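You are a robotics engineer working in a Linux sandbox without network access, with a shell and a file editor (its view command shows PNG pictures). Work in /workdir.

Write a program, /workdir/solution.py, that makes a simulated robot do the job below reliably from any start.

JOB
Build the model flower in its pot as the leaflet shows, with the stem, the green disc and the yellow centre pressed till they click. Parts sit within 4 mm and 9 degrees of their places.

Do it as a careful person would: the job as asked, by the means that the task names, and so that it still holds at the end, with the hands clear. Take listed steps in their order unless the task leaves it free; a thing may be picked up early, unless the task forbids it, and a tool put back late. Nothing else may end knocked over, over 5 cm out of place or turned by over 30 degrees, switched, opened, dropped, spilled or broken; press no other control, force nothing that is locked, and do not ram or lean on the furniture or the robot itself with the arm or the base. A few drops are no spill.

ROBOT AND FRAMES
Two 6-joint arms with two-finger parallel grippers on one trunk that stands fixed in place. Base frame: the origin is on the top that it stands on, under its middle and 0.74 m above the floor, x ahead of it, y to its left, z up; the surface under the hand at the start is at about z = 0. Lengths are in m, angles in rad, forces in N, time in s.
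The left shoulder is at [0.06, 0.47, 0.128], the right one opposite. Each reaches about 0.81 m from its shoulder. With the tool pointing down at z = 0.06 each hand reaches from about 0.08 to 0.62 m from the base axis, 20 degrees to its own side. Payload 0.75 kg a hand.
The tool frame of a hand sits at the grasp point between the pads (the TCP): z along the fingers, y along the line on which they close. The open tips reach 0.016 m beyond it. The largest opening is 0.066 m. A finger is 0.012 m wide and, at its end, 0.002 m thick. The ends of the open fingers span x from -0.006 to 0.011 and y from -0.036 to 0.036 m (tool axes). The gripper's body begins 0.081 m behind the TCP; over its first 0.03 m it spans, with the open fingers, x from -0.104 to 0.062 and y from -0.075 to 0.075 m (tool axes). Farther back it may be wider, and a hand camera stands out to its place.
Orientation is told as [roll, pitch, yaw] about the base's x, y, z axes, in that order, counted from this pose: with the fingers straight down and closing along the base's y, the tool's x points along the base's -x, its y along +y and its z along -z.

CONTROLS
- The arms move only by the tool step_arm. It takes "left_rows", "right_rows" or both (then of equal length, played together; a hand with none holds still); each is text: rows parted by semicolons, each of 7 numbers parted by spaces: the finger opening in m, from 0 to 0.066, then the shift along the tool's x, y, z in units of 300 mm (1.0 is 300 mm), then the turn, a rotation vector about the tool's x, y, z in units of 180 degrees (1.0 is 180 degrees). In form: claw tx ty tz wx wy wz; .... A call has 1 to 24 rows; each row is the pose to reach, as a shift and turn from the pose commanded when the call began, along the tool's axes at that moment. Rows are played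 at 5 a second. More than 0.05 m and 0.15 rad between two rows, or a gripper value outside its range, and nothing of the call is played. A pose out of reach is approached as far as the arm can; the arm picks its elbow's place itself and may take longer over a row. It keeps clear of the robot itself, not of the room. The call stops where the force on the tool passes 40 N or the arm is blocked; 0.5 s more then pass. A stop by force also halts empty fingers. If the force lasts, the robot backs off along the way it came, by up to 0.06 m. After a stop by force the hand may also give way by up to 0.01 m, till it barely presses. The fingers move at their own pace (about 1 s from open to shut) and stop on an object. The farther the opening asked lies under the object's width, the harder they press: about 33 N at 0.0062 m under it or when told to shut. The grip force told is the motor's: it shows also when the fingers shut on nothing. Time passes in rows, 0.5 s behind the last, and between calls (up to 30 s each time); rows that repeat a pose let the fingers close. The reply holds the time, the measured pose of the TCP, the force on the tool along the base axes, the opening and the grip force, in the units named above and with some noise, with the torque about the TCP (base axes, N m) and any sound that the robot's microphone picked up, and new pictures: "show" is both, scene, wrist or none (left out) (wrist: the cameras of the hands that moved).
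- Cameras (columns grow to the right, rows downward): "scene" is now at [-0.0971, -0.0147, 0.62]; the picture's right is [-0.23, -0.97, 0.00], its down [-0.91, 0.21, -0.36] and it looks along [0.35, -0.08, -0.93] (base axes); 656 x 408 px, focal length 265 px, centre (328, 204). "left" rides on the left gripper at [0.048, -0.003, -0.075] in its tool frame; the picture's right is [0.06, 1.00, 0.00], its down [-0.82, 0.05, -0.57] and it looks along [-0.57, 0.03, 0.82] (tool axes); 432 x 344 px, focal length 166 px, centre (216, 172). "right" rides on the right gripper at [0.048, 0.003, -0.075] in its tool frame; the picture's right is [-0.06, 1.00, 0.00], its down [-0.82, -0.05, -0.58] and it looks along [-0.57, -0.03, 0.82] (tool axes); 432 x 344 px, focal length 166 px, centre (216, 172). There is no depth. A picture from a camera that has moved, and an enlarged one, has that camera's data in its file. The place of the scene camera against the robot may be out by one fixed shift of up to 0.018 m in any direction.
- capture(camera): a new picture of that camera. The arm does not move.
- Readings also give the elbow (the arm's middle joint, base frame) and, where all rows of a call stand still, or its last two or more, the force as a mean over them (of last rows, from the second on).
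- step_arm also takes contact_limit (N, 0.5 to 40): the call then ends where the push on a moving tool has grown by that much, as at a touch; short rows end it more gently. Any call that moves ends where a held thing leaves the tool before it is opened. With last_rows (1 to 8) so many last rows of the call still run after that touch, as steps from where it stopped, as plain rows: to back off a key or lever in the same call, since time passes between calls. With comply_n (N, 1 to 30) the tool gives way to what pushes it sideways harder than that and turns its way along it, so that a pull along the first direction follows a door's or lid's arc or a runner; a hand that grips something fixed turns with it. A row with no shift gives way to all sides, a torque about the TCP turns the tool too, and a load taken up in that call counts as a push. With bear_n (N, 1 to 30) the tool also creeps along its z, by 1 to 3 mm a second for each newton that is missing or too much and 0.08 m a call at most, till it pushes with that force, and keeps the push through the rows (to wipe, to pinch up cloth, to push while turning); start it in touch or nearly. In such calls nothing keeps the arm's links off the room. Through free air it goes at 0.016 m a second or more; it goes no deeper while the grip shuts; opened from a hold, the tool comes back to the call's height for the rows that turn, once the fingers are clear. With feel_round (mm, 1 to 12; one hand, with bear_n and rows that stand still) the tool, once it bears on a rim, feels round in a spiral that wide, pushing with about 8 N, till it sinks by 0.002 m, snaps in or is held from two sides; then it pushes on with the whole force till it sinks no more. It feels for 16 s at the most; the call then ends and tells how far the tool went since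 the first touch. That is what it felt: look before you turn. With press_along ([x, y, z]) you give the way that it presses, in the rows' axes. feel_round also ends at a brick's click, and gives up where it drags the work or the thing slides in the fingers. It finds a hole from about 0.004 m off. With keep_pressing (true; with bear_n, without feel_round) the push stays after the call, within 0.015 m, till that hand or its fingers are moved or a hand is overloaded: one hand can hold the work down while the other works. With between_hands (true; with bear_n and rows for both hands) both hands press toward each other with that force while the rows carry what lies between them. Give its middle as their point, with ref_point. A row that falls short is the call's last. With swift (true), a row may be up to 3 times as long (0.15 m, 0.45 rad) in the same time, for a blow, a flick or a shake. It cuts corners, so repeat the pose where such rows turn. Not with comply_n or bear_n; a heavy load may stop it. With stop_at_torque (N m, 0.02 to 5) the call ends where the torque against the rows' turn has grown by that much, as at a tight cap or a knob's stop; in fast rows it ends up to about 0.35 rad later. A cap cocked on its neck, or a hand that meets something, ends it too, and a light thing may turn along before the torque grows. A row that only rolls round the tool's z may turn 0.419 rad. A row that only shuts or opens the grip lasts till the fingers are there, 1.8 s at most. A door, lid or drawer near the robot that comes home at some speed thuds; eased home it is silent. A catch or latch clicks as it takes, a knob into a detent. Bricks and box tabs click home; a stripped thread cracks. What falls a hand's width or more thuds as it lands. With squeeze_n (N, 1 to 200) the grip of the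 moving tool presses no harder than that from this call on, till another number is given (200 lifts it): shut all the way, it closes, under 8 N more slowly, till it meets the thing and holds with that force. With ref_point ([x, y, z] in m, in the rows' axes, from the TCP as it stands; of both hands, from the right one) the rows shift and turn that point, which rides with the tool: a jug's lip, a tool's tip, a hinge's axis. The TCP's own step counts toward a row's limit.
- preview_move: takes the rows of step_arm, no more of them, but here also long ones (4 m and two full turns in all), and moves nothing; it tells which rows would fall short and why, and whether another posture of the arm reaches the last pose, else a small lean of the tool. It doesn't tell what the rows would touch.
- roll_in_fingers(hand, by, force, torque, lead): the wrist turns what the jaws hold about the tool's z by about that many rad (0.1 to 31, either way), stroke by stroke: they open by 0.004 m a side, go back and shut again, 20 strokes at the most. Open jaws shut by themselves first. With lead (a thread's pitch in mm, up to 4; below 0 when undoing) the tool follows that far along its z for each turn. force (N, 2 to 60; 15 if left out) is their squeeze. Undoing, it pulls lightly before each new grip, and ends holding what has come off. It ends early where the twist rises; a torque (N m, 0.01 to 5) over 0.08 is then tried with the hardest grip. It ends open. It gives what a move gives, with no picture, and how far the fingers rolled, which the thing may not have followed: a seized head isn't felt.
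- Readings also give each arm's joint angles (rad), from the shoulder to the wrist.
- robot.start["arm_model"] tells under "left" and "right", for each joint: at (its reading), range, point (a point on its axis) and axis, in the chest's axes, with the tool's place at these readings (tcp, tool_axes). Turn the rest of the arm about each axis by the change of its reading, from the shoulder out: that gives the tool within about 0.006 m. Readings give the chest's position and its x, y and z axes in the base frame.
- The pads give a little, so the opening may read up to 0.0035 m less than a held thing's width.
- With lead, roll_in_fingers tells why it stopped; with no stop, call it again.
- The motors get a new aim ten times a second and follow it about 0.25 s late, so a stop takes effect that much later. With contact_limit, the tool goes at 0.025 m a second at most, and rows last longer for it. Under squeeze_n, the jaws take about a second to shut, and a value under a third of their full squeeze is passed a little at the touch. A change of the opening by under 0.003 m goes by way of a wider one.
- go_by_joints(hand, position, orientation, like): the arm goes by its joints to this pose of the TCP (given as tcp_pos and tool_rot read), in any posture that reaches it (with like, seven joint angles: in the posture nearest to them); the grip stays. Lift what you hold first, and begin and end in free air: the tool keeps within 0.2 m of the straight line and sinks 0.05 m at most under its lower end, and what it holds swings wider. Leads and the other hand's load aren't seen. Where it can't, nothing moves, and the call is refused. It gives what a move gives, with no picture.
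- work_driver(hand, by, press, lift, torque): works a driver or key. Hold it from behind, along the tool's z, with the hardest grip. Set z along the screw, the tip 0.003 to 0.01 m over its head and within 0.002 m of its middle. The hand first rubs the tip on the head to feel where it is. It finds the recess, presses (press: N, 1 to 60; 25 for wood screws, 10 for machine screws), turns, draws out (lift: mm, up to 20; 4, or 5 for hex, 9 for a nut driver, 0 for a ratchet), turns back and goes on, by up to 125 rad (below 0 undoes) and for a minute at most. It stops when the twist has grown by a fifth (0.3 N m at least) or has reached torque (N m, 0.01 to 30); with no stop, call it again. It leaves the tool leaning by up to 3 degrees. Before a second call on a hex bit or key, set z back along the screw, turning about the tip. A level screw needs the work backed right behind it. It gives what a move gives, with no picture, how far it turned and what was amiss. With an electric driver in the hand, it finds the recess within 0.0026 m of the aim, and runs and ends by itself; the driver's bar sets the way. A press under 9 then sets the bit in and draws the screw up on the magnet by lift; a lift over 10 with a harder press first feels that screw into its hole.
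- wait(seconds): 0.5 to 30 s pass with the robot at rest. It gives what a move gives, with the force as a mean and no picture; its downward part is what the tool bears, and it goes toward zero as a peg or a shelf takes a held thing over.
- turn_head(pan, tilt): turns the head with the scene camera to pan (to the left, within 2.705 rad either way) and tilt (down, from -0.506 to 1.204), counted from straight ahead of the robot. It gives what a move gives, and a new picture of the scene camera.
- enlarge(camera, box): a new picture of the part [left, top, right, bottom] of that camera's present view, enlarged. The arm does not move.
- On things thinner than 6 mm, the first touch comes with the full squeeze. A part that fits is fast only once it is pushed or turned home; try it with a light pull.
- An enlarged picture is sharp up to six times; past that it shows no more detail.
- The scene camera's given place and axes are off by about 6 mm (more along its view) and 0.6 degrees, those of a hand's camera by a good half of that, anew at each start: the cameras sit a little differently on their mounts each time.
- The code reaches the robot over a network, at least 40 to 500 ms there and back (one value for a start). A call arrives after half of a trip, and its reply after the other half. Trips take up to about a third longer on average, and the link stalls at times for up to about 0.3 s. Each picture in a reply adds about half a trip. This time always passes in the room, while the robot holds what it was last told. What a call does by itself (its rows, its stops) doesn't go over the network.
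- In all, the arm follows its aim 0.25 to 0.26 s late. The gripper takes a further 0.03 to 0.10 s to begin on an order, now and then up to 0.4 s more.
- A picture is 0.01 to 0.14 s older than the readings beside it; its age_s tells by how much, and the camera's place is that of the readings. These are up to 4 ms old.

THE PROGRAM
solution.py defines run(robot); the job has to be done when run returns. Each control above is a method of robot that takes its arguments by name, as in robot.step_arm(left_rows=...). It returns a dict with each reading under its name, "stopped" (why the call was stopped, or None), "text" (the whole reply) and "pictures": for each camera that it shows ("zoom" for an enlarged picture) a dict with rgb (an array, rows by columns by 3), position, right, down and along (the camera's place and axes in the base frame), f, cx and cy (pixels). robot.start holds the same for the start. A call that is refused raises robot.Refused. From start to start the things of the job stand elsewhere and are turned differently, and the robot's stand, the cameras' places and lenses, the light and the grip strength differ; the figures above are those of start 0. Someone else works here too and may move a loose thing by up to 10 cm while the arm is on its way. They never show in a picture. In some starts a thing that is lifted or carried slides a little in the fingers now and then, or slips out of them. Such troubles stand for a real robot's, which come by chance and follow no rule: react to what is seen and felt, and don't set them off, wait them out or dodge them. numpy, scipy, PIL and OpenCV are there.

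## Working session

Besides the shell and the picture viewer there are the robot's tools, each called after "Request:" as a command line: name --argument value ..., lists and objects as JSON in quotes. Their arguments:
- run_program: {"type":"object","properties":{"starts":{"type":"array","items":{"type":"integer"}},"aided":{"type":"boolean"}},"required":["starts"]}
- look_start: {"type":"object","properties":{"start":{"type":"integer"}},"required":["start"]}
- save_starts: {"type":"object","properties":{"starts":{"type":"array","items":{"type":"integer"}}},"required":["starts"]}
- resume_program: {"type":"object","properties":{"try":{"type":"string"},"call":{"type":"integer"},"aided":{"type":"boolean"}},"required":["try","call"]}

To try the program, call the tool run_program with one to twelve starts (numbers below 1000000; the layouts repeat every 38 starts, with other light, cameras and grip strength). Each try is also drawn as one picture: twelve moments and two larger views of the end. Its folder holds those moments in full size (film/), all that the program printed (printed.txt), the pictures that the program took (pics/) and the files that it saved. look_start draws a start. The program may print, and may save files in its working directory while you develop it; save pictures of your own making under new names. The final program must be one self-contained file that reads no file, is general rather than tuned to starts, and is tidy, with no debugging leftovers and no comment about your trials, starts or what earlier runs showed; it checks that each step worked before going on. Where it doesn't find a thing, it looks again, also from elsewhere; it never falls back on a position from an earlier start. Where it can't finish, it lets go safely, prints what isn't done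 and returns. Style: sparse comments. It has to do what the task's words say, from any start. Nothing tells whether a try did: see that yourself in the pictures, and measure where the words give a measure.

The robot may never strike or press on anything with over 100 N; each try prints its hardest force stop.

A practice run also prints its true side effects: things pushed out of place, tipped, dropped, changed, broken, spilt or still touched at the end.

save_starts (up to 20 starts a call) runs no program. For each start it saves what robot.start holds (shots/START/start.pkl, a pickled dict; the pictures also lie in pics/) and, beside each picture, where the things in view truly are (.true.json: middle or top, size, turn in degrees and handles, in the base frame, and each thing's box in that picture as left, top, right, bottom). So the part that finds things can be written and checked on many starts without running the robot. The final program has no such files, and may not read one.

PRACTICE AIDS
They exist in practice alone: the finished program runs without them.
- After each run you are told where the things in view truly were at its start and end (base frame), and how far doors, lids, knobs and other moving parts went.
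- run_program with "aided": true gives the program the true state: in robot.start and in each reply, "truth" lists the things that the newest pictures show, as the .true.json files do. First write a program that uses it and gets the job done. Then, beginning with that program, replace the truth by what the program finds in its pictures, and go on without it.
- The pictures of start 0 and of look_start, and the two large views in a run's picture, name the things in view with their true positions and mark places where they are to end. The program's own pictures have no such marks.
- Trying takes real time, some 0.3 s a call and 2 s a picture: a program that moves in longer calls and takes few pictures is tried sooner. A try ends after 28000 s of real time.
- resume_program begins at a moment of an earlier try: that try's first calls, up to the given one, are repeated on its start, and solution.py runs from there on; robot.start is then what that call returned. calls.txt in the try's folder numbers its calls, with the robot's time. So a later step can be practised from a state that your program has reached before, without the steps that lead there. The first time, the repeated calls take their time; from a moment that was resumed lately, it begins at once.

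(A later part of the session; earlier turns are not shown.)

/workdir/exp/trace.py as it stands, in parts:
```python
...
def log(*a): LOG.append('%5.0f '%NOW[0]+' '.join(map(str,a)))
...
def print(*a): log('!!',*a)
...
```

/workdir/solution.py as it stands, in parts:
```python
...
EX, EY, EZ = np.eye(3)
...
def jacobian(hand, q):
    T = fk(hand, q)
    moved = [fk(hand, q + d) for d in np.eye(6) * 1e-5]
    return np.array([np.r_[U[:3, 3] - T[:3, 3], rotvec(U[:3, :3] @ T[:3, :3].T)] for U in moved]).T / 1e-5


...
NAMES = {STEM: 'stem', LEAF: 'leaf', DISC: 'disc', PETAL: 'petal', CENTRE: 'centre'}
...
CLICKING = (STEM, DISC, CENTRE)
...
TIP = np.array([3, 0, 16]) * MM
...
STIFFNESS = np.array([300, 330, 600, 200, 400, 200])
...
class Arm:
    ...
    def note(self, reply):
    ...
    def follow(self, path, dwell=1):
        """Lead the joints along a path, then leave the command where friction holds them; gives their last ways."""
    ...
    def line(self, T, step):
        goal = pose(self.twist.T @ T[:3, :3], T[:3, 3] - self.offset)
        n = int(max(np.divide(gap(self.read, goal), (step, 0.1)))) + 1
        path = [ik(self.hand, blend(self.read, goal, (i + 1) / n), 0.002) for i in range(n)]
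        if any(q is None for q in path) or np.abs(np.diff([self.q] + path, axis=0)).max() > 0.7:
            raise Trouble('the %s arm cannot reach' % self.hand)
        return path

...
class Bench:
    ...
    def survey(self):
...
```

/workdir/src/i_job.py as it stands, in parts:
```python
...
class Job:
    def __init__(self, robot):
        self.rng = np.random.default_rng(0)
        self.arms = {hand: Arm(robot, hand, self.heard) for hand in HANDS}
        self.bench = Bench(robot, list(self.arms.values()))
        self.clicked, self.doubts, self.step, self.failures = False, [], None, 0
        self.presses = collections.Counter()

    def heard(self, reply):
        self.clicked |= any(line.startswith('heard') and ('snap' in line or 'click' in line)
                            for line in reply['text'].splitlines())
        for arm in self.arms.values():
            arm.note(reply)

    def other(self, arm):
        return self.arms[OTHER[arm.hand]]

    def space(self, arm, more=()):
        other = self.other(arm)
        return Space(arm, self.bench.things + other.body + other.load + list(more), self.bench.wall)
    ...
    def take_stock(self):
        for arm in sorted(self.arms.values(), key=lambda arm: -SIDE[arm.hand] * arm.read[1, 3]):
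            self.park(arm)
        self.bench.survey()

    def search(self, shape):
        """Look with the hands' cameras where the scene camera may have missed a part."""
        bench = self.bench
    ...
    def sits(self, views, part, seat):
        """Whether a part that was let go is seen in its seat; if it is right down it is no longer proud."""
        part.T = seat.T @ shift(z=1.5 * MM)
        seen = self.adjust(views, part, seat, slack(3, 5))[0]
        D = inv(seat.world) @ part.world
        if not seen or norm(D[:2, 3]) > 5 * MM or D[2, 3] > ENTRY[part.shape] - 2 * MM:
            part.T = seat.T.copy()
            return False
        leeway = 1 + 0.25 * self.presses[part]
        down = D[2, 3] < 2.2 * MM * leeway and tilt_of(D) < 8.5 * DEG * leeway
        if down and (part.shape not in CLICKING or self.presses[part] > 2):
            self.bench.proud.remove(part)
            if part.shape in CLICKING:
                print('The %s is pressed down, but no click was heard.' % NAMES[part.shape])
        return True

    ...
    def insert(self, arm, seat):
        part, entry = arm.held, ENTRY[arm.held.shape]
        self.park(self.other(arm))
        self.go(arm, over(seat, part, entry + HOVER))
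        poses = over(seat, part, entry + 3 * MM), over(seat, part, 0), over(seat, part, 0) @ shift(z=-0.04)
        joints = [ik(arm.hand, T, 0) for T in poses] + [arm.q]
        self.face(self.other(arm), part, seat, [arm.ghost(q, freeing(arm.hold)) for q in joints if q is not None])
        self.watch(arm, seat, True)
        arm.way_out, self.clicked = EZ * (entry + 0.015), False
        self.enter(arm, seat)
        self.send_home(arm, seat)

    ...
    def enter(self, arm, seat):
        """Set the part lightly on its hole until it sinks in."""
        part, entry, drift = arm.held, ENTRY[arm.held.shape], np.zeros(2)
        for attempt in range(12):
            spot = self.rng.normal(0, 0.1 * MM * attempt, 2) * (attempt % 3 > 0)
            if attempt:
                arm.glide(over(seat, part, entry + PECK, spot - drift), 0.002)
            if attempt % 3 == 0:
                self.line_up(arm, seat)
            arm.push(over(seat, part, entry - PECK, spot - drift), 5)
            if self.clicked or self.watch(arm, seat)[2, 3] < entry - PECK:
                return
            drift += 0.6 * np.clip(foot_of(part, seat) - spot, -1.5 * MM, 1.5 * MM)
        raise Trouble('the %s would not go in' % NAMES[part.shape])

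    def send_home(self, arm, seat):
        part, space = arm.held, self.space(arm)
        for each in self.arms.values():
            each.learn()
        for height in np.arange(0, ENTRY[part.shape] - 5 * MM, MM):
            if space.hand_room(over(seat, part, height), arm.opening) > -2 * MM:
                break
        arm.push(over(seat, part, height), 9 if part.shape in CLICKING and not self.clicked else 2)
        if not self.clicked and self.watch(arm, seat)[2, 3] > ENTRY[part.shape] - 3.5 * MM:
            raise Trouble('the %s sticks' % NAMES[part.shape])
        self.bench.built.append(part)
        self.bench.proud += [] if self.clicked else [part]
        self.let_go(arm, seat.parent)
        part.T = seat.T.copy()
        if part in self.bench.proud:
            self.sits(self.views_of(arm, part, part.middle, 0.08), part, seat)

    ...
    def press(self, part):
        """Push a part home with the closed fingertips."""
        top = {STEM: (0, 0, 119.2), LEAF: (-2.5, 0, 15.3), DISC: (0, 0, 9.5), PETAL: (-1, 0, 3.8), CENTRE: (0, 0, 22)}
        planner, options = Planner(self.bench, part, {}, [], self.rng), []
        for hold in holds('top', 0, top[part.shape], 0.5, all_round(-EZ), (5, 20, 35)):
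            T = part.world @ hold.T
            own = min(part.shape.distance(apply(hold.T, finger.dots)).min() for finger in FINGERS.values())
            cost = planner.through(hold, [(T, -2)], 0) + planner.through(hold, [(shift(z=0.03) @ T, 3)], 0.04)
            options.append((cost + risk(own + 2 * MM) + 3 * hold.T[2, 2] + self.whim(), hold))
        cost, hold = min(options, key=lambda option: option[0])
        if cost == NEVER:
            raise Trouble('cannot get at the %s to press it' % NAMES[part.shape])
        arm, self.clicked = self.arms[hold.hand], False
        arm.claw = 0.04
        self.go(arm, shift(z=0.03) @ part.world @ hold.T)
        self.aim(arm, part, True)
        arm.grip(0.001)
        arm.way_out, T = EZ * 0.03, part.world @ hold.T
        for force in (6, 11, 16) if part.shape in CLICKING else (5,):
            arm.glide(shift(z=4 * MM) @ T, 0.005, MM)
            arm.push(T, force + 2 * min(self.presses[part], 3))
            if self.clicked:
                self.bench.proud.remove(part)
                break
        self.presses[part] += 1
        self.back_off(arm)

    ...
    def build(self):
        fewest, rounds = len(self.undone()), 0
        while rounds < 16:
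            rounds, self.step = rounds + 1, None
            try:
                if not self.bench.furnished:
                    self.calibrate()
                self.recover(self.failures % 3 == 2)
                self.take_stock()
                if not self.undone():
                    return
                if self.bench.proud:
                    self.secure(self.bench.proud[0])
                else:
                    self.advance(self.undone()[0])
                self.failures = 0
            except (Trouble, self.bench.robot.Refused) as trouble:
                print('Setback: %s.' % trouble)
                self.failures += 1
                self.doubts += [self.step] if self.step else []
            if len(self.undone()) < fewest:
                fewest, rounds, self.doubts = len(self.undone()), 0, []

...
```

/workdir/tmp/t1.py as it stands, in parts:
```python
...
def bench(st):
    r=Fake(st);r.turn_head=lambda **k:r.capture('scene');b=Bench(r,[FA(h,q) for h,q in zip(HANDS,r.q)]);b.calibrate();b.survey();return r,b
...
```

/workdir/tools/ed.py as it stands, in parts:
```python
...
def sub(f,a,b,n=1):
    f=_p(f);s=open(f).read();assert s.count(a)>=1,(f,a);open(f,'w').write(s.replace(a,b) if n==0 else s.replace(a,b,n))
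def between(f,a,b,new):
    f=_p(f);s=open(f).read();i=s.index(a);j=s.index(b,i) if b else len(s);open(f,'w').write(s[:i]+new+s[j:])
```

```bash
cd /workdir && cat src/g_survey.py
```

```text
# ---------------------------------------------------------------- finding things

LEVEL = slack([10, 10, 0.01], [0.01, 0.01, 4])


def grown(mask, pixels):
    return cv2.dilate(mask, cv2.getStructuringElement(cv2.MORPH_ELLIPSE, (2 * int(pixels) + 1,) * 2))


def lay(view, nodes, T, gains):
    """Slide the first node level from T to where the nodes cover the most gain; gives the gain and the pose."""
    nodes[0].put(T)
    masks = [view.holes(nodes) if tint == 'holes' else view.coloured([n for n in nodes if n.shape.tint == tint])
             for tint in gains]
    x, y, w, h = cv2.boundingRect(sum(masks))
    if not w:
        return 0.0, T
    total = sum(cv2.filter2D(gain, -1, mask[y:y + h, x:x + w].astype(np.float32), borderType=cv2.BORDER_CONSTANT)
                for gain, mask in zip(gains.values(), masks))
    _, best, _, at = cv2.minMaxLoc(total)
    middle = nodes[0].middle
    moved = view.on_plane(view.project(middle) + at - (x + w // 2, y + h // 2), middle[2])
    return best, pose(p=moved - middle) @ T


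def lowest(T, shape):
    return apply(T, shape.points)[:, 2].min()


def resting(shape, R, point):
    """The shape turned by R, lying on the point."""
    return pose(p=point - np.r_[apply(R, shape.middle)[:2], lowest(R, shape)]) @ R


def guesses(view, shape, point, blockers):
    """Rough poses, best first, of a part that shows as the patch of its colour nearest to the point."""
    node = Node(pose(p=point - shape.middle), shape=shape)
    view = view.shrunk(max(round(1.3 * MM * view.scale(node)), 1))
    known = 1 - view.mask(blockers)
    tint = view.tint(shape.tint) * known
    solid = cv2.morphologyEx((tint > 0.5).astype(np.uint8), cv2.MORPH_OPEN, np.ones((2, 2), np.uint8))
    labels = cv2.connectedComponents(grown(solid, 4))[1]
    v, u = np.nonzero(solid)
    if len(u) < 20:
        return []
    away = np.linalg.norm(np.c_[u, v] - view.project(point), axis=1) / view.scale(node)
    patch = labels == np.argmax(np.bincount(labels[v, u], np.exp(-(away / 0.025) ** 2)))
    gains = {shape.tint: ((tint * patch - 0.45) * known).astype(np.float32)}
    if shape.holes:
        gains['holes'] = view.hollows(15 * MM * view.scale(node)) * patch
    found = []
    for R in RESTS[shape]:
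        tries = [lay(view, [node], resting(shape, turn(EZ, yaw * DEG) @ R, point), gains) for yaw in range(0, 360, 10)]
        best = max(range(36), key=lambda k: tries[k][0])
        found += [tries[best], max((tries[best - k] for k in range(12, 25)), key=lambda t: t[0])]
    return sorted(found, key=lambda t: -t[0])


def coverage(view, node, blockers):
    """The share of a shape that is in view, and the share of that which has its colour."""
    P = apply(node.world, node.shape.dots)
    uv = view.project(P)
    shown = view.inside(uv) & ~hidden(view.eye.world[:3, 3], P, [b for b in blockers if b is not node], 2 * MM)
    if not shown.any():
        return 0.0, 0.0
    return shown.mean(), view.sample(grown(view.tint(node.shape.tint), 1), uv[None, shown]).mean()


def far_edge(top):
    """How far ahead the green table ends at the wall."""
    green = np.log(top.rgb + 6) @ [-1, 2, -1]
    level = np.percentile(green, 80)
    table = green > level - max((level - np.median(green[0])) / 2, 0.07)
    return GRID[0, np.argmin(np.cumsum(table.mean(1) - 0.25)), 0]


class Bench:
    """What stands where on the table."""

    def __init__(self, robot, arms):
        self.robot, self.arms = robot, arms
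        self.mast = Node(shape=MAST)
        self.leaflet, self.pot = Node(upright((FAR, 0, 0), -np.pi / 2), shape=LEAFLET), Node(shape=POT)
        self.boards = [Node(shape=shape) for shape in BOARDS]
        self.furnished, self.wall = False, FAR
        # Proud parts are those built ones that are not known to be right down in their seats.
        self.loose, self.built, self.proud = [], [], []
        picture = robot.turn_head(pan=0.0, tilt=1.04)['pictures']['scene']
        self.scene = View(picture, Node(camera_pose(picture)))

    @property
    def things(self):
        return [self.mast, self.leaflet, self.pot] + self.boards + self.built + self.loose

    @property
    def blockers(self):
        return [node for node in self.things if node not in self.boards] + [n for a in self.arms for n in a.base]

    @property
    def limbs(self):
        return [node for arm in self.arms for node in arm.body + arm.load]

    def look(self, point, radius):
        return zoom(self.robot, 'scene', self.scene, point, radius)

    def overview(self):
        return View(self.robot.capture(camera='scene')['pictures']['scene'], self.scene.eye)

    def calibrate(self):
        """Place the scene camera by the plates under the arms, then by the boards as well."""
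        pivot = Node(shift(0.1))
        self.scene.eye.attach(pivot)
        sights = [Sight(self.look(plate.middle * [1, 0.92, 0], 0.1), plate, [turret], 8 * MM)
                  for plate, turret in (arm.base for arm in self.arms)]
        given = {pivot: pivot.T}
        fit(sights, {pivot: slack(20, 0.4)}, (50, 35, 20, 10, 5, 3))
        sights += self.find_furniture(self.overview())
        fit(sights, {pivot: slack(20, 0.4), **dict.fromkeys(self.boards, LEVEL)}, prior=given)
        self.scene.eye.attach(None)

    def find_furniture(self, view):
        top = view.overhead()
        self.wall = far_edge(top)
        front = [self.mast] + self.limbs + [node for arm in self.arms for node in arm.base]
        for node, x, y in zip([self.leaflet] + self.boards, (self.wall - 0.12, 0.3, 0.3), (0, 0.22, -0.22)):
            gain = (top.tint(node.shape.tint) - 0.4) * (1 - top.mask(front)) * (GRID[0] < self.wall - 0.015)
            gain[np.abs(GRID[1] - y) > node.shape.high[0] + 0.2] = -0.4
            before, sight, fits = node.T, Sight(view, node, front), []
            found = max((lay(top, [node], upright((x, y, 0), yaw * DEG), {node.shape.tint: gain})
                         for yaw in range(-120, -59, 3)), key=lambda t: t[0])[1]
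            for T in (found, before) if self.furnished else (found,):
                node.put(T)
                fit([sight], {node: LEVEL}, (6, 4, 3))
                fits.append((sight.score(), node.T))
            node.T = max(fits, key=lambda f: f[0])[1]
            front = front + [node]
        self.furnished = True
        sights = [Sight(self.look(board.middle, 0.15), board, self.blockers + self.limbs) for board in self.boards]
        fit(sights, dict.fromkeys(self.boards, LEVEL))
        return sights

    def match_pot(self, view):
        sights = [Sight(view, node, self.blockers + self.limbs) for node in [self.pot] + self.built]
        fit(sights, {self.pot: LEVEL})
        holes = np.concatenate([[tally(sights, 2)] * 20] + [m for sight in sights for m in sight.matches(2)[1:]])
        return (tally(sights, 2) + holes.mean()) / 2, self.pot.T

    def find_pot(self, view):
        pot, group, top = self.pot, [self.pot] + self.built, view.overhead()
        match, before = self.match_pot(self.look(pot.middle + EZ * 0.05, 0.13))
        if match > 0.65:
            return
        gain = top.tint('clay') - 0.25 * (1 - np.maximum(top.tint('green'), top.tint('pink')))
        gain *= (1 - top.mask([self.leaflet])) * (GRID[0] > 0) * (GRID[0] < self.wall) * (np.abs(GRID[1]) < 0.5)
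        for _ in range(2):
            pot.T = lay(top, [pot], pot.T, {'clay': gain})[1]
        close = self.look(pot.middle + EZ * 0.05, 0.13)
        small = close.shrunk(2)
        gains = {node.shape.tint: small.tint(node.shape.tint) - 0.4 for node in group}
        gains['holes'] = 2 * small.hollows(15 * MM * small.scale(pot))
        pot.T = max([lay(small, group, T, gains) for T in [pot.T @ turn(EZ, a * DEG) for a in range(0, 360, 6)]],
                    key=lambda t: t[0])[1]
        match, pot.T = max((match + 0.08, before), self.match_pot(close), key=lambda m: m[0])
        if match < 0.3:
            raise Trouble('the pot is not in view')

    def landing(self, view, uv):
        """Where the ray through a pixel first meets something, and what that is."""
        P = np.array([view.on_plane(uv, z) for z in np.arange(0.21, -MM, -2 * MM)])
        hits = [(np.argmax(inside), node) for node in self.boards + [self.pot] + self.built
                for inside in [node.shape.distance(apply(inv(node.world), P)) < MM] if inside.any()]
        index, node = min(hits, key=lambda hit: hit[0], default=(-1, None))
        return P[index], node

    def settle(self, part, eye):
        """Move a part along the line of sight until it lies on what is under it."""
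        P = apply(part.world, part.shape.dots)
        ray = eye.world[:3, 3] - part.middle
        under = [n for n in self.boards + [self.pot] + self.built
                 if norm(n.middle - part.middle) < n.shape.radius + part.shape.radius]

        def cost(d):
            air = min([P[:, 2].min() + d[2]] + [n.shape.distance(apply(inv(n.world), P + d)).min() for n in under])
            return abs(air) + 0.15 * abs(d[2])

        if not self.in_stand(part):
            part.put(pose(p=min((ray / ray[2] * z for z in np.arange(-25, 25, 0.5) * MM), key=cost)) @ part.world)

    def in_stand(self, part):
        return part.shape is STEM and gap(part.world, self.boards[0].world @ STEM_STAND)[0] < 0.006

    def missing(self, shape):
        held = [part for arm in self.arms for part in arm.load]
        return COUNTS[shape] - sum(part.shape is shape for part in self.loose + self.built + held)

    def seats(self, shape):
        """The places that are still free for parts of this shape."""
        return [Node(T, base) for base in [self.pot] + self.built if base.shape is BASES[shape] for T in SEATS[shape]
                if not any(part.shape is shape and gap(part.T, T)[0] < 0.008 for part in self.built)]

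    def discover(self, view, look, front):
        """Add the parts that show in the view and are not known yet."""
        for tint in ('green', 'pink', 'yellow'):
            spent = np.zeros((view.h, view.w), np.uint8)
            for _ in range(14):
                shapes = [shape for shape in COUNTS if shape.tint == tint and self.missing(shape) > 0]
                known = [n for n in self.blockers if n.shape.tint == tint] + front + [self.leaflet]
                left = (view.tint(tint) > 0.5) & (grown(view.mask(known) | view.coloured([self.pot]), 2) + spent == 0)
                count, labels, stats, middles = cv2.connectedComponentsWithStats(left.astype(np.uint8))
                if count < 2 or not shapes:
                    break
                best = 1 + np.argmax(stats[1:, cv2.CC_STAT_AREA])
                point, support = self.landing(view, middles[best])
                if stats[best, cv2.CC_STAT_AREA] * (norm(point - view.eye.world[:3, 3]) / view.f) ** 2 < 80 * MM ** 2:
                    break
                blockers = [node for node in self.blockers if node is not support] + front
                if not (NEAR < point[0] < self.wall and abs(point[1]) < WIDE
                        and self.recognise(look(point, 0.085), shapes, point, blockers)):
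                    spent |= labels == best

    def recognise(self, view, shapes, point, blockers):
        options = sorted(((gain, T, shape) for shape in shapes for gain, T in guesses(view, shape, point, blockers)),
                         key=lambda o: -o[0])
        fits = []
        for gain, T, shape in options[:6]:
            if gain > max(0.7 * options[0][0], 15):
                part = Node(T, shape=shape)
                sight = Sight(view, part, blockers)
                fit([sight], {part: freedom(part)}, (10, 6, 3))
                usual = abs(tilt_of(T) - tilt_of(RESTS[shape][0])) < 0.1
                fits.append((sight.score() + gain / options[0][0] + 0.1 * usual, part))
        if not fits:
            return False
        part = max(fits, key=lambda f: f[0])[1]
        if coverage(view, part, blockers)[1] < 0.6:
            return False
        self.settle(part, view.eye)
        self.loose.append(part)
        return True

    def lies(self, part, view):
        shown, tinted = coverage(view, part, (self.things if self.in_stand(part) else self.blockers) + self.limbs)
        return shown < 0.25 or tinted > 0.8

    def stands(self, part, view):
        """Whether a leaf or petal is still in; a blade may gleam white, so its root decides."""
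        shown, tinted = coverage(view, part, self.blockers + self.limbs)
        root = apply(part.world, box(-2, 5, -3, 3, 3, 4) * MM)
        others = [node for node in self.blockers + self.limbs if node is not part]
        if part.shape in CLICKING or shown < 0.25 or tinted > 0.5 or hidden(view.eye.world[:3, 3], root, others).any():
            return True
        close = self.look(root[0], 0.05)
        return (close.sample(close.tint('green'), close.project(root)[None]).mean() > 0.4) == (part.shape is LEAF)

    def reclaim(self, shape, view):
        """Take back parts that were given up for lost but stand in a seat."""
        for part in [Node(seat.T, seat.parent, shape) for seat in self.seats(shape)]:
            shown, tinted = coverage(view, part, self.blockers + self.limbs)
            if self.missing(shape) > 0 and shown > 0.4 and tinted > 0.8:
                sight = Sight(self.look(part.middle, 0.07), part, self.blockers + self.limbs)
                fit([sight], {part: slack(1, 4)})
                if sight.score() > 0.55:
                    self.built.append(part)
                    self.proud.append(part)

    def survey(self):
        view = self.overview()
        self.find_furniture(view)
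        self.find_pot(view)
        self.loose = [part for part in self.loose if self.lies(part, view)]
        self.built = [part for part in self.built if self.stands(part, view)]
        self.proud = [part for part in self.proud if part in self.built]
        for shape in (LEAF, PETAL):
            self.reclaim(shape, view)
        stem = Node(self.boards[0].world @ STEM_STAND, shape=STEM)
        if self.missing(STEM) and coverage(view, stem, self.things + self.limbs)[1] > 0.8:
            self.loose.append(stem)
        self.discover(view, self.look, self.limbs)

    def pin_down(self, part, shots):
        """Fix a part's pose from the scene camera and the hand's pictures (view, fingers); gives the match."""
        point = part.middle * [1, 1, 0] + EZ * lowest(part.world, part.shape)
        blockers = [node for node in self.blockers if node is not part]
        above = [node for node in blockers if node is not self.pot or point[2] < 0.05]
        scene = self.look(part.middle, part.shape.radius + 0.035)
        starts = [part.world] + [T for _, T in guesses(shots[0][0], part.shape, point, shots[0][1])[:3]
                                 + guesses(scene, part.shape, point, above + self.limbs)[:4]]
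        if self.in_stand(part):
            starts, blockers = starts[:1], blockers + self.boards
        elif part.shape is STEM:
            starts = [T @ turn(EZ, a * DEG) for T in starts[:4] for a in (0, 30, 60)]
        mounts = {view.eye.parent: view.eye.parent.T for view, _ in shots}
        sights = [Sight(scene, part, blockers + self.limbs)] + [Sight(v, part, blockers + f) for v, f in shots]
        middle, best = part.middle, (0, part.world)
        for k, T in enumerate(starts):
            if any(gap(T, other)[1] < 0.2 for other in starts[:k]):
                continue
            part.put(pose(p=middle - apply(T, part.shape.middle)) @ T)
            part.T[:3, 3] += best_shifts(scene, [part], above + self.limbs, 0.02)[0]
            for view, fingers in shots:
                view.eye.parent.put(mounts[view.eye.parent])
                view.eye.parent.T[:3, 3] -= best_shifts(view, [part], fingers, 0.035)[0]
            fit(sights, {part: freedom(part), **dict.fromkeys(mounts, slack(6, 2.5))}, (16, 10, 6, 4, 3))
            best = max(best, (tally(sights), part.world), key=lambda b: b[0])
        part.put(best[1])
        self.settle(part, scene.eye)
        return best[0]


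def freedom(part):
    if part.shape is STEM and tilt_of(part.world) < 0.3:
        return slack([5, 5, 1], [1, 1, 5])
    return slack(6, 12)
```

```bash
cd /workdir && grep -h "PRESS" runs/02[3-9]*/log.txt | awk '{print $3}' | sort | uniq -c; grep -l "PRESS \(centre\|disc\|stem\)" runs/02[3-9]*/log.txt; cat src/c_parts.py; cat tools/snap.py; cat tools/ed.py; cat mk.sh
```

```text
      1 leaf
     35 petal
      1 stem
runs/025_start9/log.txt


# ---------------------------------------------------------------- the kit and the robot (sizes in mm)

SOIL, STEM_LENGTH, DISC_RISE = 65.3, 106.6, 28.7
LEAF_PLACE, PETAL_PLACE = 27.5, 21.05

POT = Shape([lathe((48.3, 66), (49, 65.3), (49, 50.5)), lathe((46.4, 50.5), (39.9, 0))], 'clay',
            [slot(0, 10.5, 10.5, SOIL)] + [slot(LEAF_PLACE, 10.5, 6.55, SOIL, a) for a in (0, np.pi)],
            step=5, bare=[ring(45, SOIL)])
STEM = Shape([lathe((7.2, 0), (7.8, 0.8), (7.9, STEM_LENGTH - 0.7), (7.3, STEM_LENGTH), n=32),
              box(-5, 5, -5, 5, -14.8, 1, 0.6), box(-4, 4, -4, 4, STEM_LENGTH - 1, 119.2, 0.6)], 'green')
LEAF = Shape([box(-4.9, 4.9, -3, 3, -15.3, 0.5, 0.6), box(-6.75, 6.75, -5, 5, 0, 15.3, 1)]
             + blade((70.1, 67.7), 38, 3.5, zip((86, 81.7, 76.5, 70.5, 63.6, 56.8, 50, 43, 36, 28.4, 19, 9.5, 0), (
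                 4.9, 5.3, 8.2, 11.45, 14.2, 16.05, 16.9, 16.8, 16, 14.1, 10.7, 6.1, 0.3))), 'green')
DISC = Shape([lathe((28.3, 0), (29, -0.7), (29, -11.2), (28.3, -11.9)), lathe((4.5, 0), (4.5, 8.7), (3.7, 9.5), n=20),
              lathe((11.5, -11.8), (8.85, -DISC_RISE), n=24)], 'green',
             [slot(PETAL_PLACE, 7.9, 5.5, 0, k * np.pi / 4) for k in range(8)] + [slot(0, 8.8, 8.8, -DISC_RISE)[::-1]])
PETAL = Shape([box(-3.5, 3.5, -2.3, 2.3, -10, 0.5, 0.3), box(-4, 8.7, -4.72, 4.72, 0, 3.8, 0.4)]
              + blade((63.5, 14.5), 11.1, 3.07, zip([57.5] + list(np.linspace(54.4, 0, 13)[1:]), (
                  4.45, 4.69, 6.82, 8.76, 10.43, 11.82, 12.75, 13.23, 13.2, 12.26, 10.54, 7.4, 0.31))), 'pink')
CENTRE = Shape([lathe((10.95, 0), (10.95, 6.5), n=24),
                lathe((23, 6), (23, 15.6), (21.5, 16.9), (16, 20), (9, 21.3), (1, 22), n=36)],
               'yellow', [ring(5, 0, 16)[::-1]])
NAMES = {STEM: 'stem', LEAF: 'leaf', DISC: 'disc', PETAL: 'petal', CENTRE: 'centre'}
COUNTS = {STEM: 1, LEAF: 2, DISC: 1, PETAL: 8, CENTRE: 1}
# What each part goes into, and its places there.
BASES = {STEM: POT, LEAF: POT, DISC: STEM, PETAL: DISC, CENTRE: DISC}
SEATS = {shape: [turn(EZ, 2 * np.pi * k / ways) @ shift(out * MM, 0, up * MM) for k in range(ways)]
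         for shape, ways, out, up in ((STEM, 4, 0, SOIL - 0.7), (LEAF, 2, LEAF_PLACE, SOIL - 0.7),
                                      (DISC, 4, 0, STEM_LENGTH + DISC_RISE), (PETAL, 8, PETAL_PLACE, 0),
                                      (CENTRE, 12, 0, 0))}
# How far above its place a part begins to enter.
ENTRY = {STEM: 14.8 * MM, LEAF: 15.3 * MM, DISC: 12.6 * MM, PETAL: 10 * MM, CENTRE: 9.5 * MM}
CLICKING = (STEM, DISC, CENTRE)
# The ways a part can lie, as (roll, pitch); the usual one comes first.
RESTS = {shape: [turn(EX, roll * DEG) @ turn(EY, pitch * DEG) for roll, pitch in ways] for shape, ways in {
    STEM: ((0, 90), (0, 0)),
    LEAF: ((0, 50), (180, 34), (75, 42), (-75, 42)),
    DISC: ((0, 0), (0, 42), (0, 90), (0, 160)),
    PETAL: ((0, 18), (180, 8), (85, 12), (-85, 12), (45, 16), (-45, 16)),
    CENTRE: ((0, 0), (0, 26), (0, 90), (0, 180))}.items()}


def board(*stands):
    """A parts board with its rim, petal stands and other stands (x, y, length, width, height)."""
    stands += tuple(s for x in (-79.5, -26.5, 26.5, 79.5) for s in ((x, -101, 15, 17, 18), (x, -59, 5, 2, 22)))
    stands += tuple(s for k in (-1, 1) for s in ((113 * k, 0, 4, 260, 9), (0, 128 * k, 230, 4, 9)))
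    return Shape([box(x - a / 2, x + a / 2, y - b / 2, y + b / 2, 0, h)
                  for x, y, a, b, h in ((0, 0, 230, 260, 6),) + stands], 'grey', step=4)


BOARDS = (board((-68, 18, 16, 19, 24), (60, 60, 20, 20, 24)), board((71, 18, 16, 19, 24), (-58, 60, 7, 7, 12)))
STEM_STAND = shift(60 * MM, 60 * MM, 23.3 * MM)
LEAFLET = Shape([np.vstack([box(-210, 210, -97, 97, 0, 6), box(-210, 210, 52, 60, 260, 265)])], 'paper', step=18)

WEDGE = [(x, y, 16) for x in (-2, 8) for y in (0, 1.05)] + [(x, y, -25) for x in (-16.6, 15.6) for y in (4, 21.25)]
KNUCKLE = [box(-22, 21, 4, 26, -42, -24), box(-31, 31, 5, 29, -66, -42), box(-22, 22, 5, 29, -82, -66)]
TIPS, KNUCKLES, FINGERS = ({s: Shape([np.multiply(p, (1, s, 1)) for p in pieces], 'black', step=6) for s in (1, -1)}
                           for pieces in ([WEDGE], [np.vstack(KNUCKLE[:2])], [WEDGE] + KNUCKLE))
PALM = Shape([box(-20, 29, -76, 76, -110, -81), box(-19, 19, -25, 25, -82, -72), box(29, 66, -11, 11, -102, -80),
              box(-42, 12, -22, 22, -145, -92), box(-122, -42, -25, 25, -150, -100), box(-38, 38, -38, 38, -225, -145)],
             step=14)
UPPER_LINK = Shape([box(-30, 30, -50, 50, -20, 320), box(0, 85, -50, 50, 265, 330)], step=25)
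FORE_LINK = Shape([box(-38, 38, -50, 50, -25, 270)], step=22)
PLATE = Shape([[(x, s * y, z) for x, y in ((98.5, 48.3), (42, 102), (-42, 102), (-89, 55.5))
                for s in (1, -1) for z in (0, 18)]], 'black', step=12)
TURRET = Shape([lathe((80, 18), (80, 80), (62, 150), n=12), box(-190, -60, -64, 64, 0, 75)], step=20)
MAST = Shape([lathe((58, 0), (45, 50), n=12),
              np.vstack([box(-35, 25, -26, 26, 0, 30), box(-220, -150, -26, 26, 390, 400)])], step=20)
# The arms refuse to come closer to the robot itself than this.
BASE_FENCE = Shape([PLATE.points / MM * (1.06, 1.06, 5), lathe((90, 90), (76, 160), n=12),
                    box(-195, 0, -70, 70, 0, 85)], step=9)
MAST_FENCE = Shape([lathe((70, 0), (58, 60), n=12), box(-250, -20, -70, 70, 540, 700),
                    np.vstack([box(-45, 38, -38, 38, 0, 35), box(-230, -137, -38, 38, 395, 405)])], step=14)
exec(open('/workdir/tools/offline.py').read())
import io
SHAPES=ALLS+[PALM,UPPER_LINK,FORE_LINK,PLATE,TURRET,MAST,FINGERS[1],FINGERS[-1]]
class PR(FR):
    def __init__(s,run,st):
        FR.__init__(s,st);s.F=sorted(glob.glob('/workdir/runs/%s_start%d/pics/*.png'%(run,st)),key=lambda f:int(os.path.basename(f).split('_')[0]))[3:];s.i=0
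    def nxt(s,k): s.i+=1;return {'pictures':{k:loadpic(s.F[s.i-1])}}
    def turn_head(s,**k): return s.nxt('scene')
    def capture(s,camera): return s.nxt(camera)
    def enlarge(s,camera,box): return s.nxt('zoom')
_R=[None]
def _ss(s,d):
    s.__dict__.update(d)
    if d.get('index') is not None: s.rgb=np.asarray(loadpic(_R[0].F[d['index']])['rgb'],np.float32)
View.__setstate__=_ss
@functools.cache
def snaps(run,st): return pickle.load(open('/workdir/runs/%s_start%d/snap.pkl'%(run,st),'rb')),PR(run,st)
def load(run,st,n,k=0):
    S,r=snaps(run,st);name,_,i,data=[s for s in S if s[1]==n][k];r.i=i;_R[0]=r
    class U(pickle.Unpickler):
        def persistent_load(s,p): return r if p=='robot' else SHAPES[p] if isinstance(p,int) else globals()[p]
    return name,U(io.BytesIO(data)).load()
LAST=[[]];_fit=fit
def fit(sights,*a,**k): LAST[0]=sights;return _fit(sights,*a,**k)
def overlay(S=None,text='',at=None,k=1,size=(432,344),plain=False):
    S=S or LAST[0];A=[]
    for s in S: s.measure(3)
    for v in {id(s.view):s.view for s in S}.values():
        c=np.array([v.w,v.h])/2 if at is None else v.project(at);o=np.array(size)/2-k*c
        im=cv2.warpAffine(np.clip(255*(v.rgb/255)**.7,0,255).astype('u1'),np.array([[k,0,o[0]],[0,k,o[1]]],float),size,flags=cv2.INTER_CUBIC)
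        for si in S:
            if si.view is v and not plain:
                for (P,n,e,c),m in zip(si.sets,si.matches()):
                    for a,b in zip(np.clip(v.pixels(apply(v.seen(si.node),P))*k+o,-9,3000),m):
                        cv2.circle(im,tuple(np.round(a*16).astype(int).tolist()),12,(0,60,255) if b>0.5 else (255,0,0),-1,cv2.LINE_AA,4)
        cv2.putText(im,text,(3,14),0,0.45,(255,255,0),1);A.append(im)
    return A
def show(rows): 
    rows=[np.hstack(r) for r in rows];w=max(r.shape[1] for r in rows)
    cv2.imwrite('/workdir/tmp/a.png',np.vstack([np.pad(r,((0,0),(0,w-r.shape[1]),(0,0))) for r in rows])[...,::-1])
def ps(T): return '%s %s'%((T[:3,3]*1e3).round(1),Rotation.from_matrix(T[:3,:3]).as_euler('xyz',degrees=True).round(1))
def replay(run,st,n,k=0):
    name,a=load(run,st,n,k)
    try: r=getattr(a[0],name)(*a[1:])
    except Trouble as e: r='TROUBLE %s'%e
    return name,a,r
def _p(f): return f if '.' in f else '/workdir/src/%s.py'%f
def sub(f,a,b,n=1):
    f=_p(f);s=open(f).read();assert s.count(a)>=1,(f,a);open(f,'w').write(s.replace(a,b) if n==0 else s.replace(a,b,n))
def between(f,a,b,new):
    f=_p(f);s=open(f).read();i=s.index(a);j=s.index(b,i) if b else len(s);open(f,'w').write(s[:i]+new+s[j:])
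cat src/*.py exp/trace.py > solution.py && python -c "import solution"
```

```bash
cd /workdir && cat src/h_holds.py
```

```text
# ---------------------------------------------------------------- ways to hold the parts

NEVER = np.inf
STANDOFF, HOVER, LIFT = 0.06, 0.024, 0.03


@dataclasses.dataclass(eq=False)
class Hold:
    """A hand on a part: the tool's pose in the part's frame, and how ill that suits putting the part in."""
    hand: str
    T: np.ndarray
    zone: str
    width: float
    cost: float
    shaky: bool = False


def pinch(point, closing, down, lean, depth):
    """Both tool poses that lean from down and reach depth (mm) past the point (mm) with their lowest corner."""
    approach = rot(closing * lean * DEG) @ down
    angle = max(abs(lean) * DEG, 1e-3)
    inset = min(depth / 2 / np.sin(angle), 5)
    back = depth / np.cos(angle) - inset * np.tan(angle)
    for y in (closing, -closing):
        R = np.c_[np.cross(y, approach), y, approach]
        on_tool = TIP + np.array([np.sign(R[:, 0] @ down) * (5 - inset), 0, -back]) * MM
        yield pose(R, np.multiply(point, MM) - R @ on_tool)


def holds(zone, width, point, depth, ways, leans, cost=lambda lean, T: NEVER):
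    return [Hold(hand, T, zone, width * MM, cost(lean, T)) for hand in HANDS for closing, down in ways
            for lean in leans for T in pinch(point, closing, down, lean, depth)]


def all_round(down, step=30):
    return [(rot(EZ * a * DEG) @ EY, rot(EZ * a * DEG) @ down) for a in range(0, 360, step)]


def blade_holds(width, thick, point, slope, by_edges, by_faces):
    along, _, normal = rot(-EY * slope * DEG).T
    flat = [(normal, rot(normal * a * DEG) @ -along) for a in range(-120, 121, 30)]
    return (holds('blade', width, point, 3.3, [(EY, -normal)], range(-45, 46, 15), lambda lean, T: by_edges)
            + holds('blade', width, point, 3.3, [(EY, normal)], range(-40, 41, 20))
            + holds('blade', thick, point, 4, flat, [0], lambda lean, T: by_faces)
            + [dataclasses.replace(hold, shaky=True) for d in (-16, 11) for hold in
               holds('blade', 0.88 * width, point + d * along, 3.3, [(EY, -normal), (EY, normal)], (-30, 0, 30))])


HOLDS = {
    STEM: holds('middle', 15.8, (0, 0, 60), 9, all_round(-EX), (-45, -30, 0),
                lambda lean, T: (lean + 45) / 45 + 2 * (T[2, 0] < 0))
    + holds('foot', 15.8, (0, 0, 14), 9, all_round(-EX), (0, 30)),
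    LEAF: holds('root', 10, (-2.5, 0, 10), 5, [(EY, -EZ)], (-60, -45, -30, -15, -6, 0, 6, 12, 20), lambda lean, T: 0)
    + holds('root', 10, (0, 0, 8), 4, [(EY, EX)], (-15, 0, 15))
    + holds('root', 6, (0, 0, -9), 5, [(EY, EZ)], range(-60, 61, 20))
    + blade_holds(33.8, 3.5, (34.9, 0, 38), 38, 4, 4),
    DISC: holds('peg', 9, (0, 0, 5), 4.2, all_round(-EZ), (10, 25, 40), lambda lean, T: lean / 50)
    + holds('rim', 58, (0, 0, -5), 7, all_round(-EZ), (20, 50), lambda lean, T: 1.5)
    + holds('hub', 19.5, (0, 0, -24), 5, all_round(EZ, 45), (20, 60)),
    PETAL: holds('root', 9.4, (2, 0, 2), 3.6, [(EY, -EZ)], range(-50, 11, 10), lambda lean, T: abs(lean + 15) / 70)
    + holds('root', 9.4, (-0.5, 0, 2), 3.6, [(EY, -EZ)], (20, 28, 36, 45), lambda lean, T: lean / 45)
    + holds('root', 4.6, (0, 0, -6), 4, [(EY, EZ)], range(-40, 41, 20))
    + blade_holds(26.4, 3, (40, 0, 8.3), 11, 8, NEVER),
    CENTRE: holds('rim', 46, (0, 0, 12), 5.5, all_round(-EZ), (10, 25, 40), lambda lean, T: lean / 50)
    + holds('hub', 21.9, (0, 0, 2), 3.3, all_round(EZ, 45), (10, 40))
    + holds('hub', 22, (0, 0, 11), 2, [(EZ, down) for _, down in all_round(EX)], [0]),
}


def askew(hold, angle):
    """The hold leant sideways, for a part that lies awkwardly."""
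    pivot = TIP - (3 * MM + hold.width / 2 * abs(np.sin(angle))) * EZ
    T = hold.T @ pose(p=TIP - 3 * MM * EZ) @ turn(EX, angle) @ pose(p=-pivot)
    return dataclasses.replace(hold, T=T, width=hold.width * np.cos(angle) + 6 * MM * abs(np.sin(angle)))


def freeing(hold):
    """The opening that lets go of a part."""
    return min(hold.width + (0.004 if hold.width < 0.0095 else 0.012), FULL_OPEN)


def shortfall(T, width):
    """How far the fingertips of a tool at T reach below a part's shoulder, and so keep it from its seat."""
    return max(0, *(-lowest(T @ shift(y=s * width / 2), TIPS[s]) for s in (1, -1)))


def strain(q):
    return 0.4 * abs(q[3]) + 0.1 * abs(q[5]) + ramp(q[4], 0.6, 0.25) + ramp(q[2], 0.95, 0.6) + ramp(abs(q[5]), 2.7, 3)


def risk(room):
    return NEVER if room < -1.5 * MM else max(4 - room / MM, 0) ** 2 / 9


def gripper(T, opening):
    return [Node(T, shape=PALM)] + [Node(T @ shift(y=s * opening / 2), shape=FINGERS[s]) for s in (1, -1)]


Step = collections.namedtuple('Step', 'kind hold where')


class Planner:
    """Finds the cheapest chain of picking, passing, setting down and putting in for one part."""
    PASS, REST, ASKEW, ASIDE = 3.5, 3.0, 4.0, 16.0

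    def __init__(self, bench, part, seats, doubts, rng):
        self.bench, self.part, self.shape = bench, part, part.shape
        self.seats, self.doubts, self.rng = seats, doubts, rng
        self.others = [node for node in bench.things if node is not part]
        self.spaces = {arm.hand: Space(arm, self.others, bench.wall) for arm in bench.arms}
        self.finish, self.on_spot = functools.cache(self.finish), functools.cache(self.on_spot)

    def through(self, hold, stops, opening, margin=0.12):
        """The cost of passing tool poses, each with the extra room that it needs."""
        joints, space = [], self.spaces[hold.hand]
        for T, _ in stops:
            joints.append(ik(hold.hand, T, margin))
            if joints[-1] is None or np.abs(joints[-1] - joints[0]).max() > 1:
                return NEVER
        room = 1.0
        for T, extra in stops:
            room = min(room, space.hand_room(T, opening, hold.width) - extra * MM)
            if risk(room) == NEVER:
                return NEVER
        return risk(min(room, space.arm_room(joints[0]) - 0.012)) + max(map(strain, joints))

    def pick(self, hold, at):
        """Cost and opening for taking the part where it lies."""
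        T, best = at @ hold.T, (NEVER, None)
        stops = [(T @ shift(z=-back), extra) for back, extra in ((0, 0), (STANDOFF, 7), (0.012, 2), (0.03, 2))]
        stops += [(shift(z=up) @ T, 2) for up in (2.5 * MM, LIFT)]
        for more, price in ((4, 1.5), (7, 0.6), (15, 0)) if T[2, 2] < -0.4 else ():
            opening = min(hold.width + more * MM, FULL_OPEN)
            cost = price + 6 * hold.shaky + 6 * T[2, 1] ** 2 + self.through(hold, stops, opening)
            if cost >= best[0]:
                break
            best = cost, opening
        return best

    def insertion(self, hold, at):
        if hold.cost == NEVER or (self.shape is PETAL and shortfall(hold.T, hold.width) > ENTRY[PETAL] - 4.4 * MM):
            return NEVER
        T = at @ shift(z=ENTRY[self.shape] - 6 * MM) @ hold.T
        stops = [(T, -2), (shift(z=HOVER + 6 * MM) @ T, 5), (T @ shift(z=-0.04), 0), (shift(z=0.008) @ T, 0)]
        if hold in HOLDS[self.shape]:
            cost = self.through(hold, stops, freeing(hold))
        else:
            cost = self.through(hold, [(T, extra - 2) for T, extra in stops], freeing(hold), 0.05)
        if cost < NEVER and self.shape is LEAF:
            eye = T @ self.spaces[hold.hand].arm.eye.T
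            cost += 12 * hidden(eye[:3, 3], apply(at, LEAF.points), self.bench.built).mean()
        return hold.cost + cost

    def finish(self, hold):
        """Cost and seat for putting the part in with this hold."""
        cost, seat = min(((self.insertion(hold, seat.world) + extra, seat) for seat, extra in self.seats.items()),
                         key=lambda option: option[0])
        if self.shape is DISC and hold in HOLDS[DISC]:
            # The hidden socket may lie an eighth of a turn further round.
            cost = max(cost, min(self.insertion(hold, s.world @ turn(EZ, np.pi / 4)) for s in self.seats))
        return cost + self.doubt('insert', hold), seat

    def doubt(self, kind, hold):
        return sum(2.5 / (1 + (gap(hold.T, bad.hold.T)[1] / 0.3) ** 2) for bad in self.doubts
                   if (bad.kind, bad.hold.hand, bad.hold.zone) == (kind, hold.hand, hold.zone))

    def spots(self):
        """Poses in which the part would lie flat and free, the roomiest first."""
        P = Cloud(self.others + [node for arm in self.bench.arms for node in arm.base], self.bench.wall).P
        found = []
        for x, y, yaw in self.rng.uniform((0.06, -0.42, 0), (self.bench.wall - 0.2, 0.42, 2 * np.pi), (1500, 3)):
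            T = resting(self.shape, turn(EZ, yaw) @ RESTS[self.shape][0], np.array([x, y, 0]))
            near = P[(np.abs(P[:, 0] - x) < 0.12) & (np.abs(P[:, 1] - y) < 0.12)]
            R = rot(EZ * yaw)[:2, :2]
            own = apply(T, self.shape.points)[:, :2] @ R
            flat = near[:, :2] @ R
            away = np.maximum(own.min(0) - flat, flat - own.max(0)).max(1)
            free = away[near[:, 2] > 6.5 * MM].min(initial=0.05)
            if free > 0.012:
                found.append((-min(free, 0.035), len(found), shift(z=near[away < 0.005, 2].max(initial=0)) @ T))
        return [T for _, _, T in sorted(found)[:300]]

    def on_spot(self, hold, index):
        return self.pick(hold, self.spots[index])[0]

    def rest(self, first, second):
        """Cost and pose for setting the part down so that it can be taken with the second hold."""
        best, tried = (NEVER, None), 0
        for index, T in enumerate(self.spots):
            if all(ik(h.hand, T @ h.T, 0.1) is not None for h in (first, second)):
                cost = self.on_spot(second, index) + 0.5 * self.on_spot(first, index)
                best = min(best, (cost, T), key=lambda option: option[0])
                tried += 1 if cost == NEVER else 5
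                if tried > 60:
                    break
        return best

    def meeting(self, first, second):
        """Cost and pose of the part for passing it from the first hold to the second."""
        giver = np.vstack([apply(node.T, node.shape.dots) for node in gripper(first.T, freeing(first))])
        room = min(node.shape.distance(apply(inv(node.T), giver)).min()
                   for back in (0, 0.03) for node in gripper(second.T @ shift(z=-back), second.width + 0.015))
        best, found = (NEVER, None), 0
        if room < 6 * MM:
            return best
        across = unit(sum(-SIDE[h.hand] * h.T[:3, 2] for h in (first, second)))
        facing = Rotation.align_vectors([EY], [across])[0].as_matrix()
        for _ in range(120):
            R = rot(self.rng.normal(0, 0.3, 3)) @ rot(EY * self.rng.uniform(0, 2 * np.pi)) @ facing
            T = pose(R, self.rng.uniform((0.1, -0.22, 0.1), (0.42, 0.22, 0.38)))
            if all(ik(h.hand, T @ h.T, 0.15) is not None for h in (first, second)):
                cost = 3 * T[2, 3] + risk(self.spaces['left'].things.room(T, self.shape) - 0.025) + 0.5 * sum(
                    self.through(h, [(T @ h.T @ shift(z=-back), 24) for back in (0, STANDOFF)], FULL_OPEN, 0.15)
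                    for h in (first, second))
                best = min(best, (cost + risk(room - 8 * MM), T), key=lambda option: option[0])
                found += cost < NEVER
                if found > 5:
                    break
        return best

    def changes(self, hold):
        """The holds that can follow on this one, and how."""
        def from_above(h):
            return (RESTS[self.shape][0] @ h.T)[2, 2] < -0.4

        for other in HOLDS[self.shape]:
            if from_above(hold) and from_above(other):
                yield self.REST, 'rest', other
            if other.hand != hold.hand and other.zone != hold.zone and other.T[:3, 2] @ hold.T[:3, 2] < 0.35:
                yield self.PASS, 'pass', other

    def plan(self, held=None):
        """The steps from where the part lies, or from the hold that has it, to its seat."""
        queue, order, done, budget = [], itertools.count(), set(), 250

        def offer(cost, ahead, *entry):
            if cost + ahead < NEVER:
                heapq.heappush(queue, (cost + ahead, next(order), cost, *entry))

        def offer_picks(cost, ways):
            for way in ways:
                price, opening = self.pick(way, self.part.world)
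                offer(cost + price + self.doubt('pick', way), 0, 'reached', way, [Step('pick', way, opening)], None)

        def ahead_of(hold):
            return min(self.finish(hold)[0], self.REST + 4)

        if held:
            offer(0, 0, 'reached', held, [], None)
        else:
            offer_picks(0, HOLDS[self.shape])
            for k in (1, 2, 3):
                offer(self.ASKEW + k, 3, 'askew', None, [], 15 * k * DEG)
        while queue:
            _, _, cost, kind, hold, steps, before = heapq.heappop(queue)
            if kind == 'finished':
                return steps
            if kind == 'askew':
                offer_picks(cost, [askew(way, s * before) for way in HOLDS[self.shape] for s in (1, -1)])
            elif kind == 'spread':
                for price, change, other in self.changes(hold):
                    offer(cost + price + self.doubt(change, other), 1.5 + ahead_of(other), change, other, steps, hold)
            elif kind == 'reached' and hold not in done:
                done.add(hold)
                price, seat = self.finish(hold)
                offer(cost + price, 0, 'finished', hold, steps + [Step('insert', hold, seat)], None)
                offer(cost + self.ASIDE, 0, 'finished', hold, steps + [Step('aside', hold, None)], None)
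                offer(cost, self.REST + 1.5, 'spread', hold, steps, None)
            elif hold not in done and budget > 0:
                price, where = (self.rest if kind == 'rest' else self.meeting)(before, hold)
                offer(cost + price, ahead_of(hold), 'reached', hold, steps + [Step(kind, hold, where)], None)
                budget -= 1
        raise Trouble('no way found to take up the %s' % NAMES[self.shape])
```

```bash
cd /workdir && cp -r src src_029 && python3 - <<'E'
exec(open('tools/ed.py').read())
sub('i_job',"self.clicked, self.doubts, self.step, self.failures = False, [], None, 0","self.clicks, self.doubts, self.step, self.failures = 0, [], None, 0")
between('i_job',"    def heard(self, reply):","    def other(self, arm):",'''    def heard(self, reply):
        sounds = ' '.join(line for line in reply['text'].splitlines() if line.startswith('heard'))
        self.clicks += sounds.count('snap') + sounds.count('click') - sounds.count('pop')
        for arm in self.arms.values():
            arm.note(reply)

    def clicked(self, part):
        """Whether the part and those under it have all clicked, and none has popped out again."""
        return part.shape in CLICKING[:max(self.clicks, 0)]

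''')
sub('i_job','''            if part.shape in CLICKING:
                print(''','''            if part.shape in CLICKING:
                self.clicks = CLICKING.index(part.shape) + 1
                print(''')
sub('i_job',"""        arm.way_out, self.clicked = EZ * (entry + 0.015), False
""","""        arm.way_out = EZ * (entry + 0.015)
        self.clicks = min(self.clicks, sum(node.shape in CLICKING for node in self.bench.built))
""")
sub('i_job',"if self.clicked or self.watch","if self.clicked(part) or self.watch")
sub('i_job',"and not self.clicked else 2)","and not self.clicked(part) else 2)")
sub('i_job',"if not self.clicked and self.watch","if not self.clicked(part) and self.watch")
sub('i_job',"[] if self.clicked else [part]","[] if self.clicked(part) else [part]")
sub('i_job',"arm, self.clicked = self.arms[hold.hand], False","arm = self.arms[hold.hand]")
sub('i_job',"""            if self.clicked:
""","""            if self.clicked(part):
""")
sub('i_job',"""        self.bench.survey()
""","""        self.bench.survey()
        top = [part for part in self.bench.built if part.shape in CLICKING][-1:]
        self.bench.proud += [part for part in top if not self.clicked(part) and part not in self.bench.proud]
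""")
sub('i_job',"""                if self.bench.proud:
""","""                if self.bench.proud and not any(arm.held for arm in self.bench.arms):
""")
E
grep -n "clicked\|clicks" src/i_job.py
cat > exp/fault.py <<'E'

# fault injection: pull each clicked part out again before letting go
_lg=Job.let_go
def let_go(s,arm,parent=None):
    p=arm.held
    if p in s.bench.built and s.clicked(p) and p.shape in FAULTY:
        log('INJECT pull',NAMES[p.shape])
        T=arm.tool.T.copy()
        for f in (2,4,6,8,11,14,18):
            J=jacobian(arm.hand,arm.q);lead=f*(J[2]+np.cross(J[3:].T,T[:3,:3]@TIP)[:,2])/STIFFNESS
            q=arm.q.copy();arm.follow([q+lead*k for k in np.linspace(0,1,4)],2)
            log('  pull',f,((arm.tool.T-T)[:3,3]*1e3).round(1),s.clicks)
            if not s.clicked(p): break
    return _lg(s,arm,parent)
Job.let_go=let_go
FAULTY=CLICKING
E
cat src/*.py exp/trace.py exp/fault.py > solution.py && python3 -c "import solution"; awk 'length>120' src/*.py
```

```text
25:        self.clicks, self.doubts, self.step, self.failures = 0, [], None, 0
30:        self.clicks += sounds.count('snap') + sounds.count('click') - sounds.count('pop')
34:    def clicked(self, part):
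35:        """Whether the part and those under it have all clicked, and none has popped out again."""
36:        return part.shape in CLICKING[:max(self.clicks, 0)]
85:        self.bench.proud += [part for part in top if not self.clicked(part) and part not in self.bench.proud]
232:                self.clicks = CLICKING.index(part.shape) + 1
347:        self.clicks = min(self.clicks, sum(node.shape in CLICKING for node in self.bench.built))
369:            if self.clicked(part) or self.watch(arm, seat)[2, 3] < entry - PECK:
381:        arm.push(over(seat, part, height), 9 if part.shape in CLICKING and not self.clicked(part) else 2)
382:        if not self.clicked(part) and self.watch(arm, seat)[2, 3] > ENTRY[part.shape] - 3.5 * MM:
385:        self.bench.proud += [] if self.clicked(part) else [part]
428:            if self.clicked(part):
```

```bash
cd /workdir && python3 - <<'E'
exec(open('tools/ed.py').read())
sub('i_job',"self.clicks += sounds.count('snap') + sounds.count('click') - sounds.count('pop')","self.clicks = max(self.clicks + sounds.count('snap') + sounds.count('click') - sounds.count('pop'), 0)")
sub('i_job',"CLICKING[:max(self.clicks, 0)]","CLICKING[:self.clicks]")
E
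cat src/*.py exp/trace.py exp/fault.py > solution.py && python3 -c "import solution"; awk 'length>120' src/*.py
```

```text
(no output)
```

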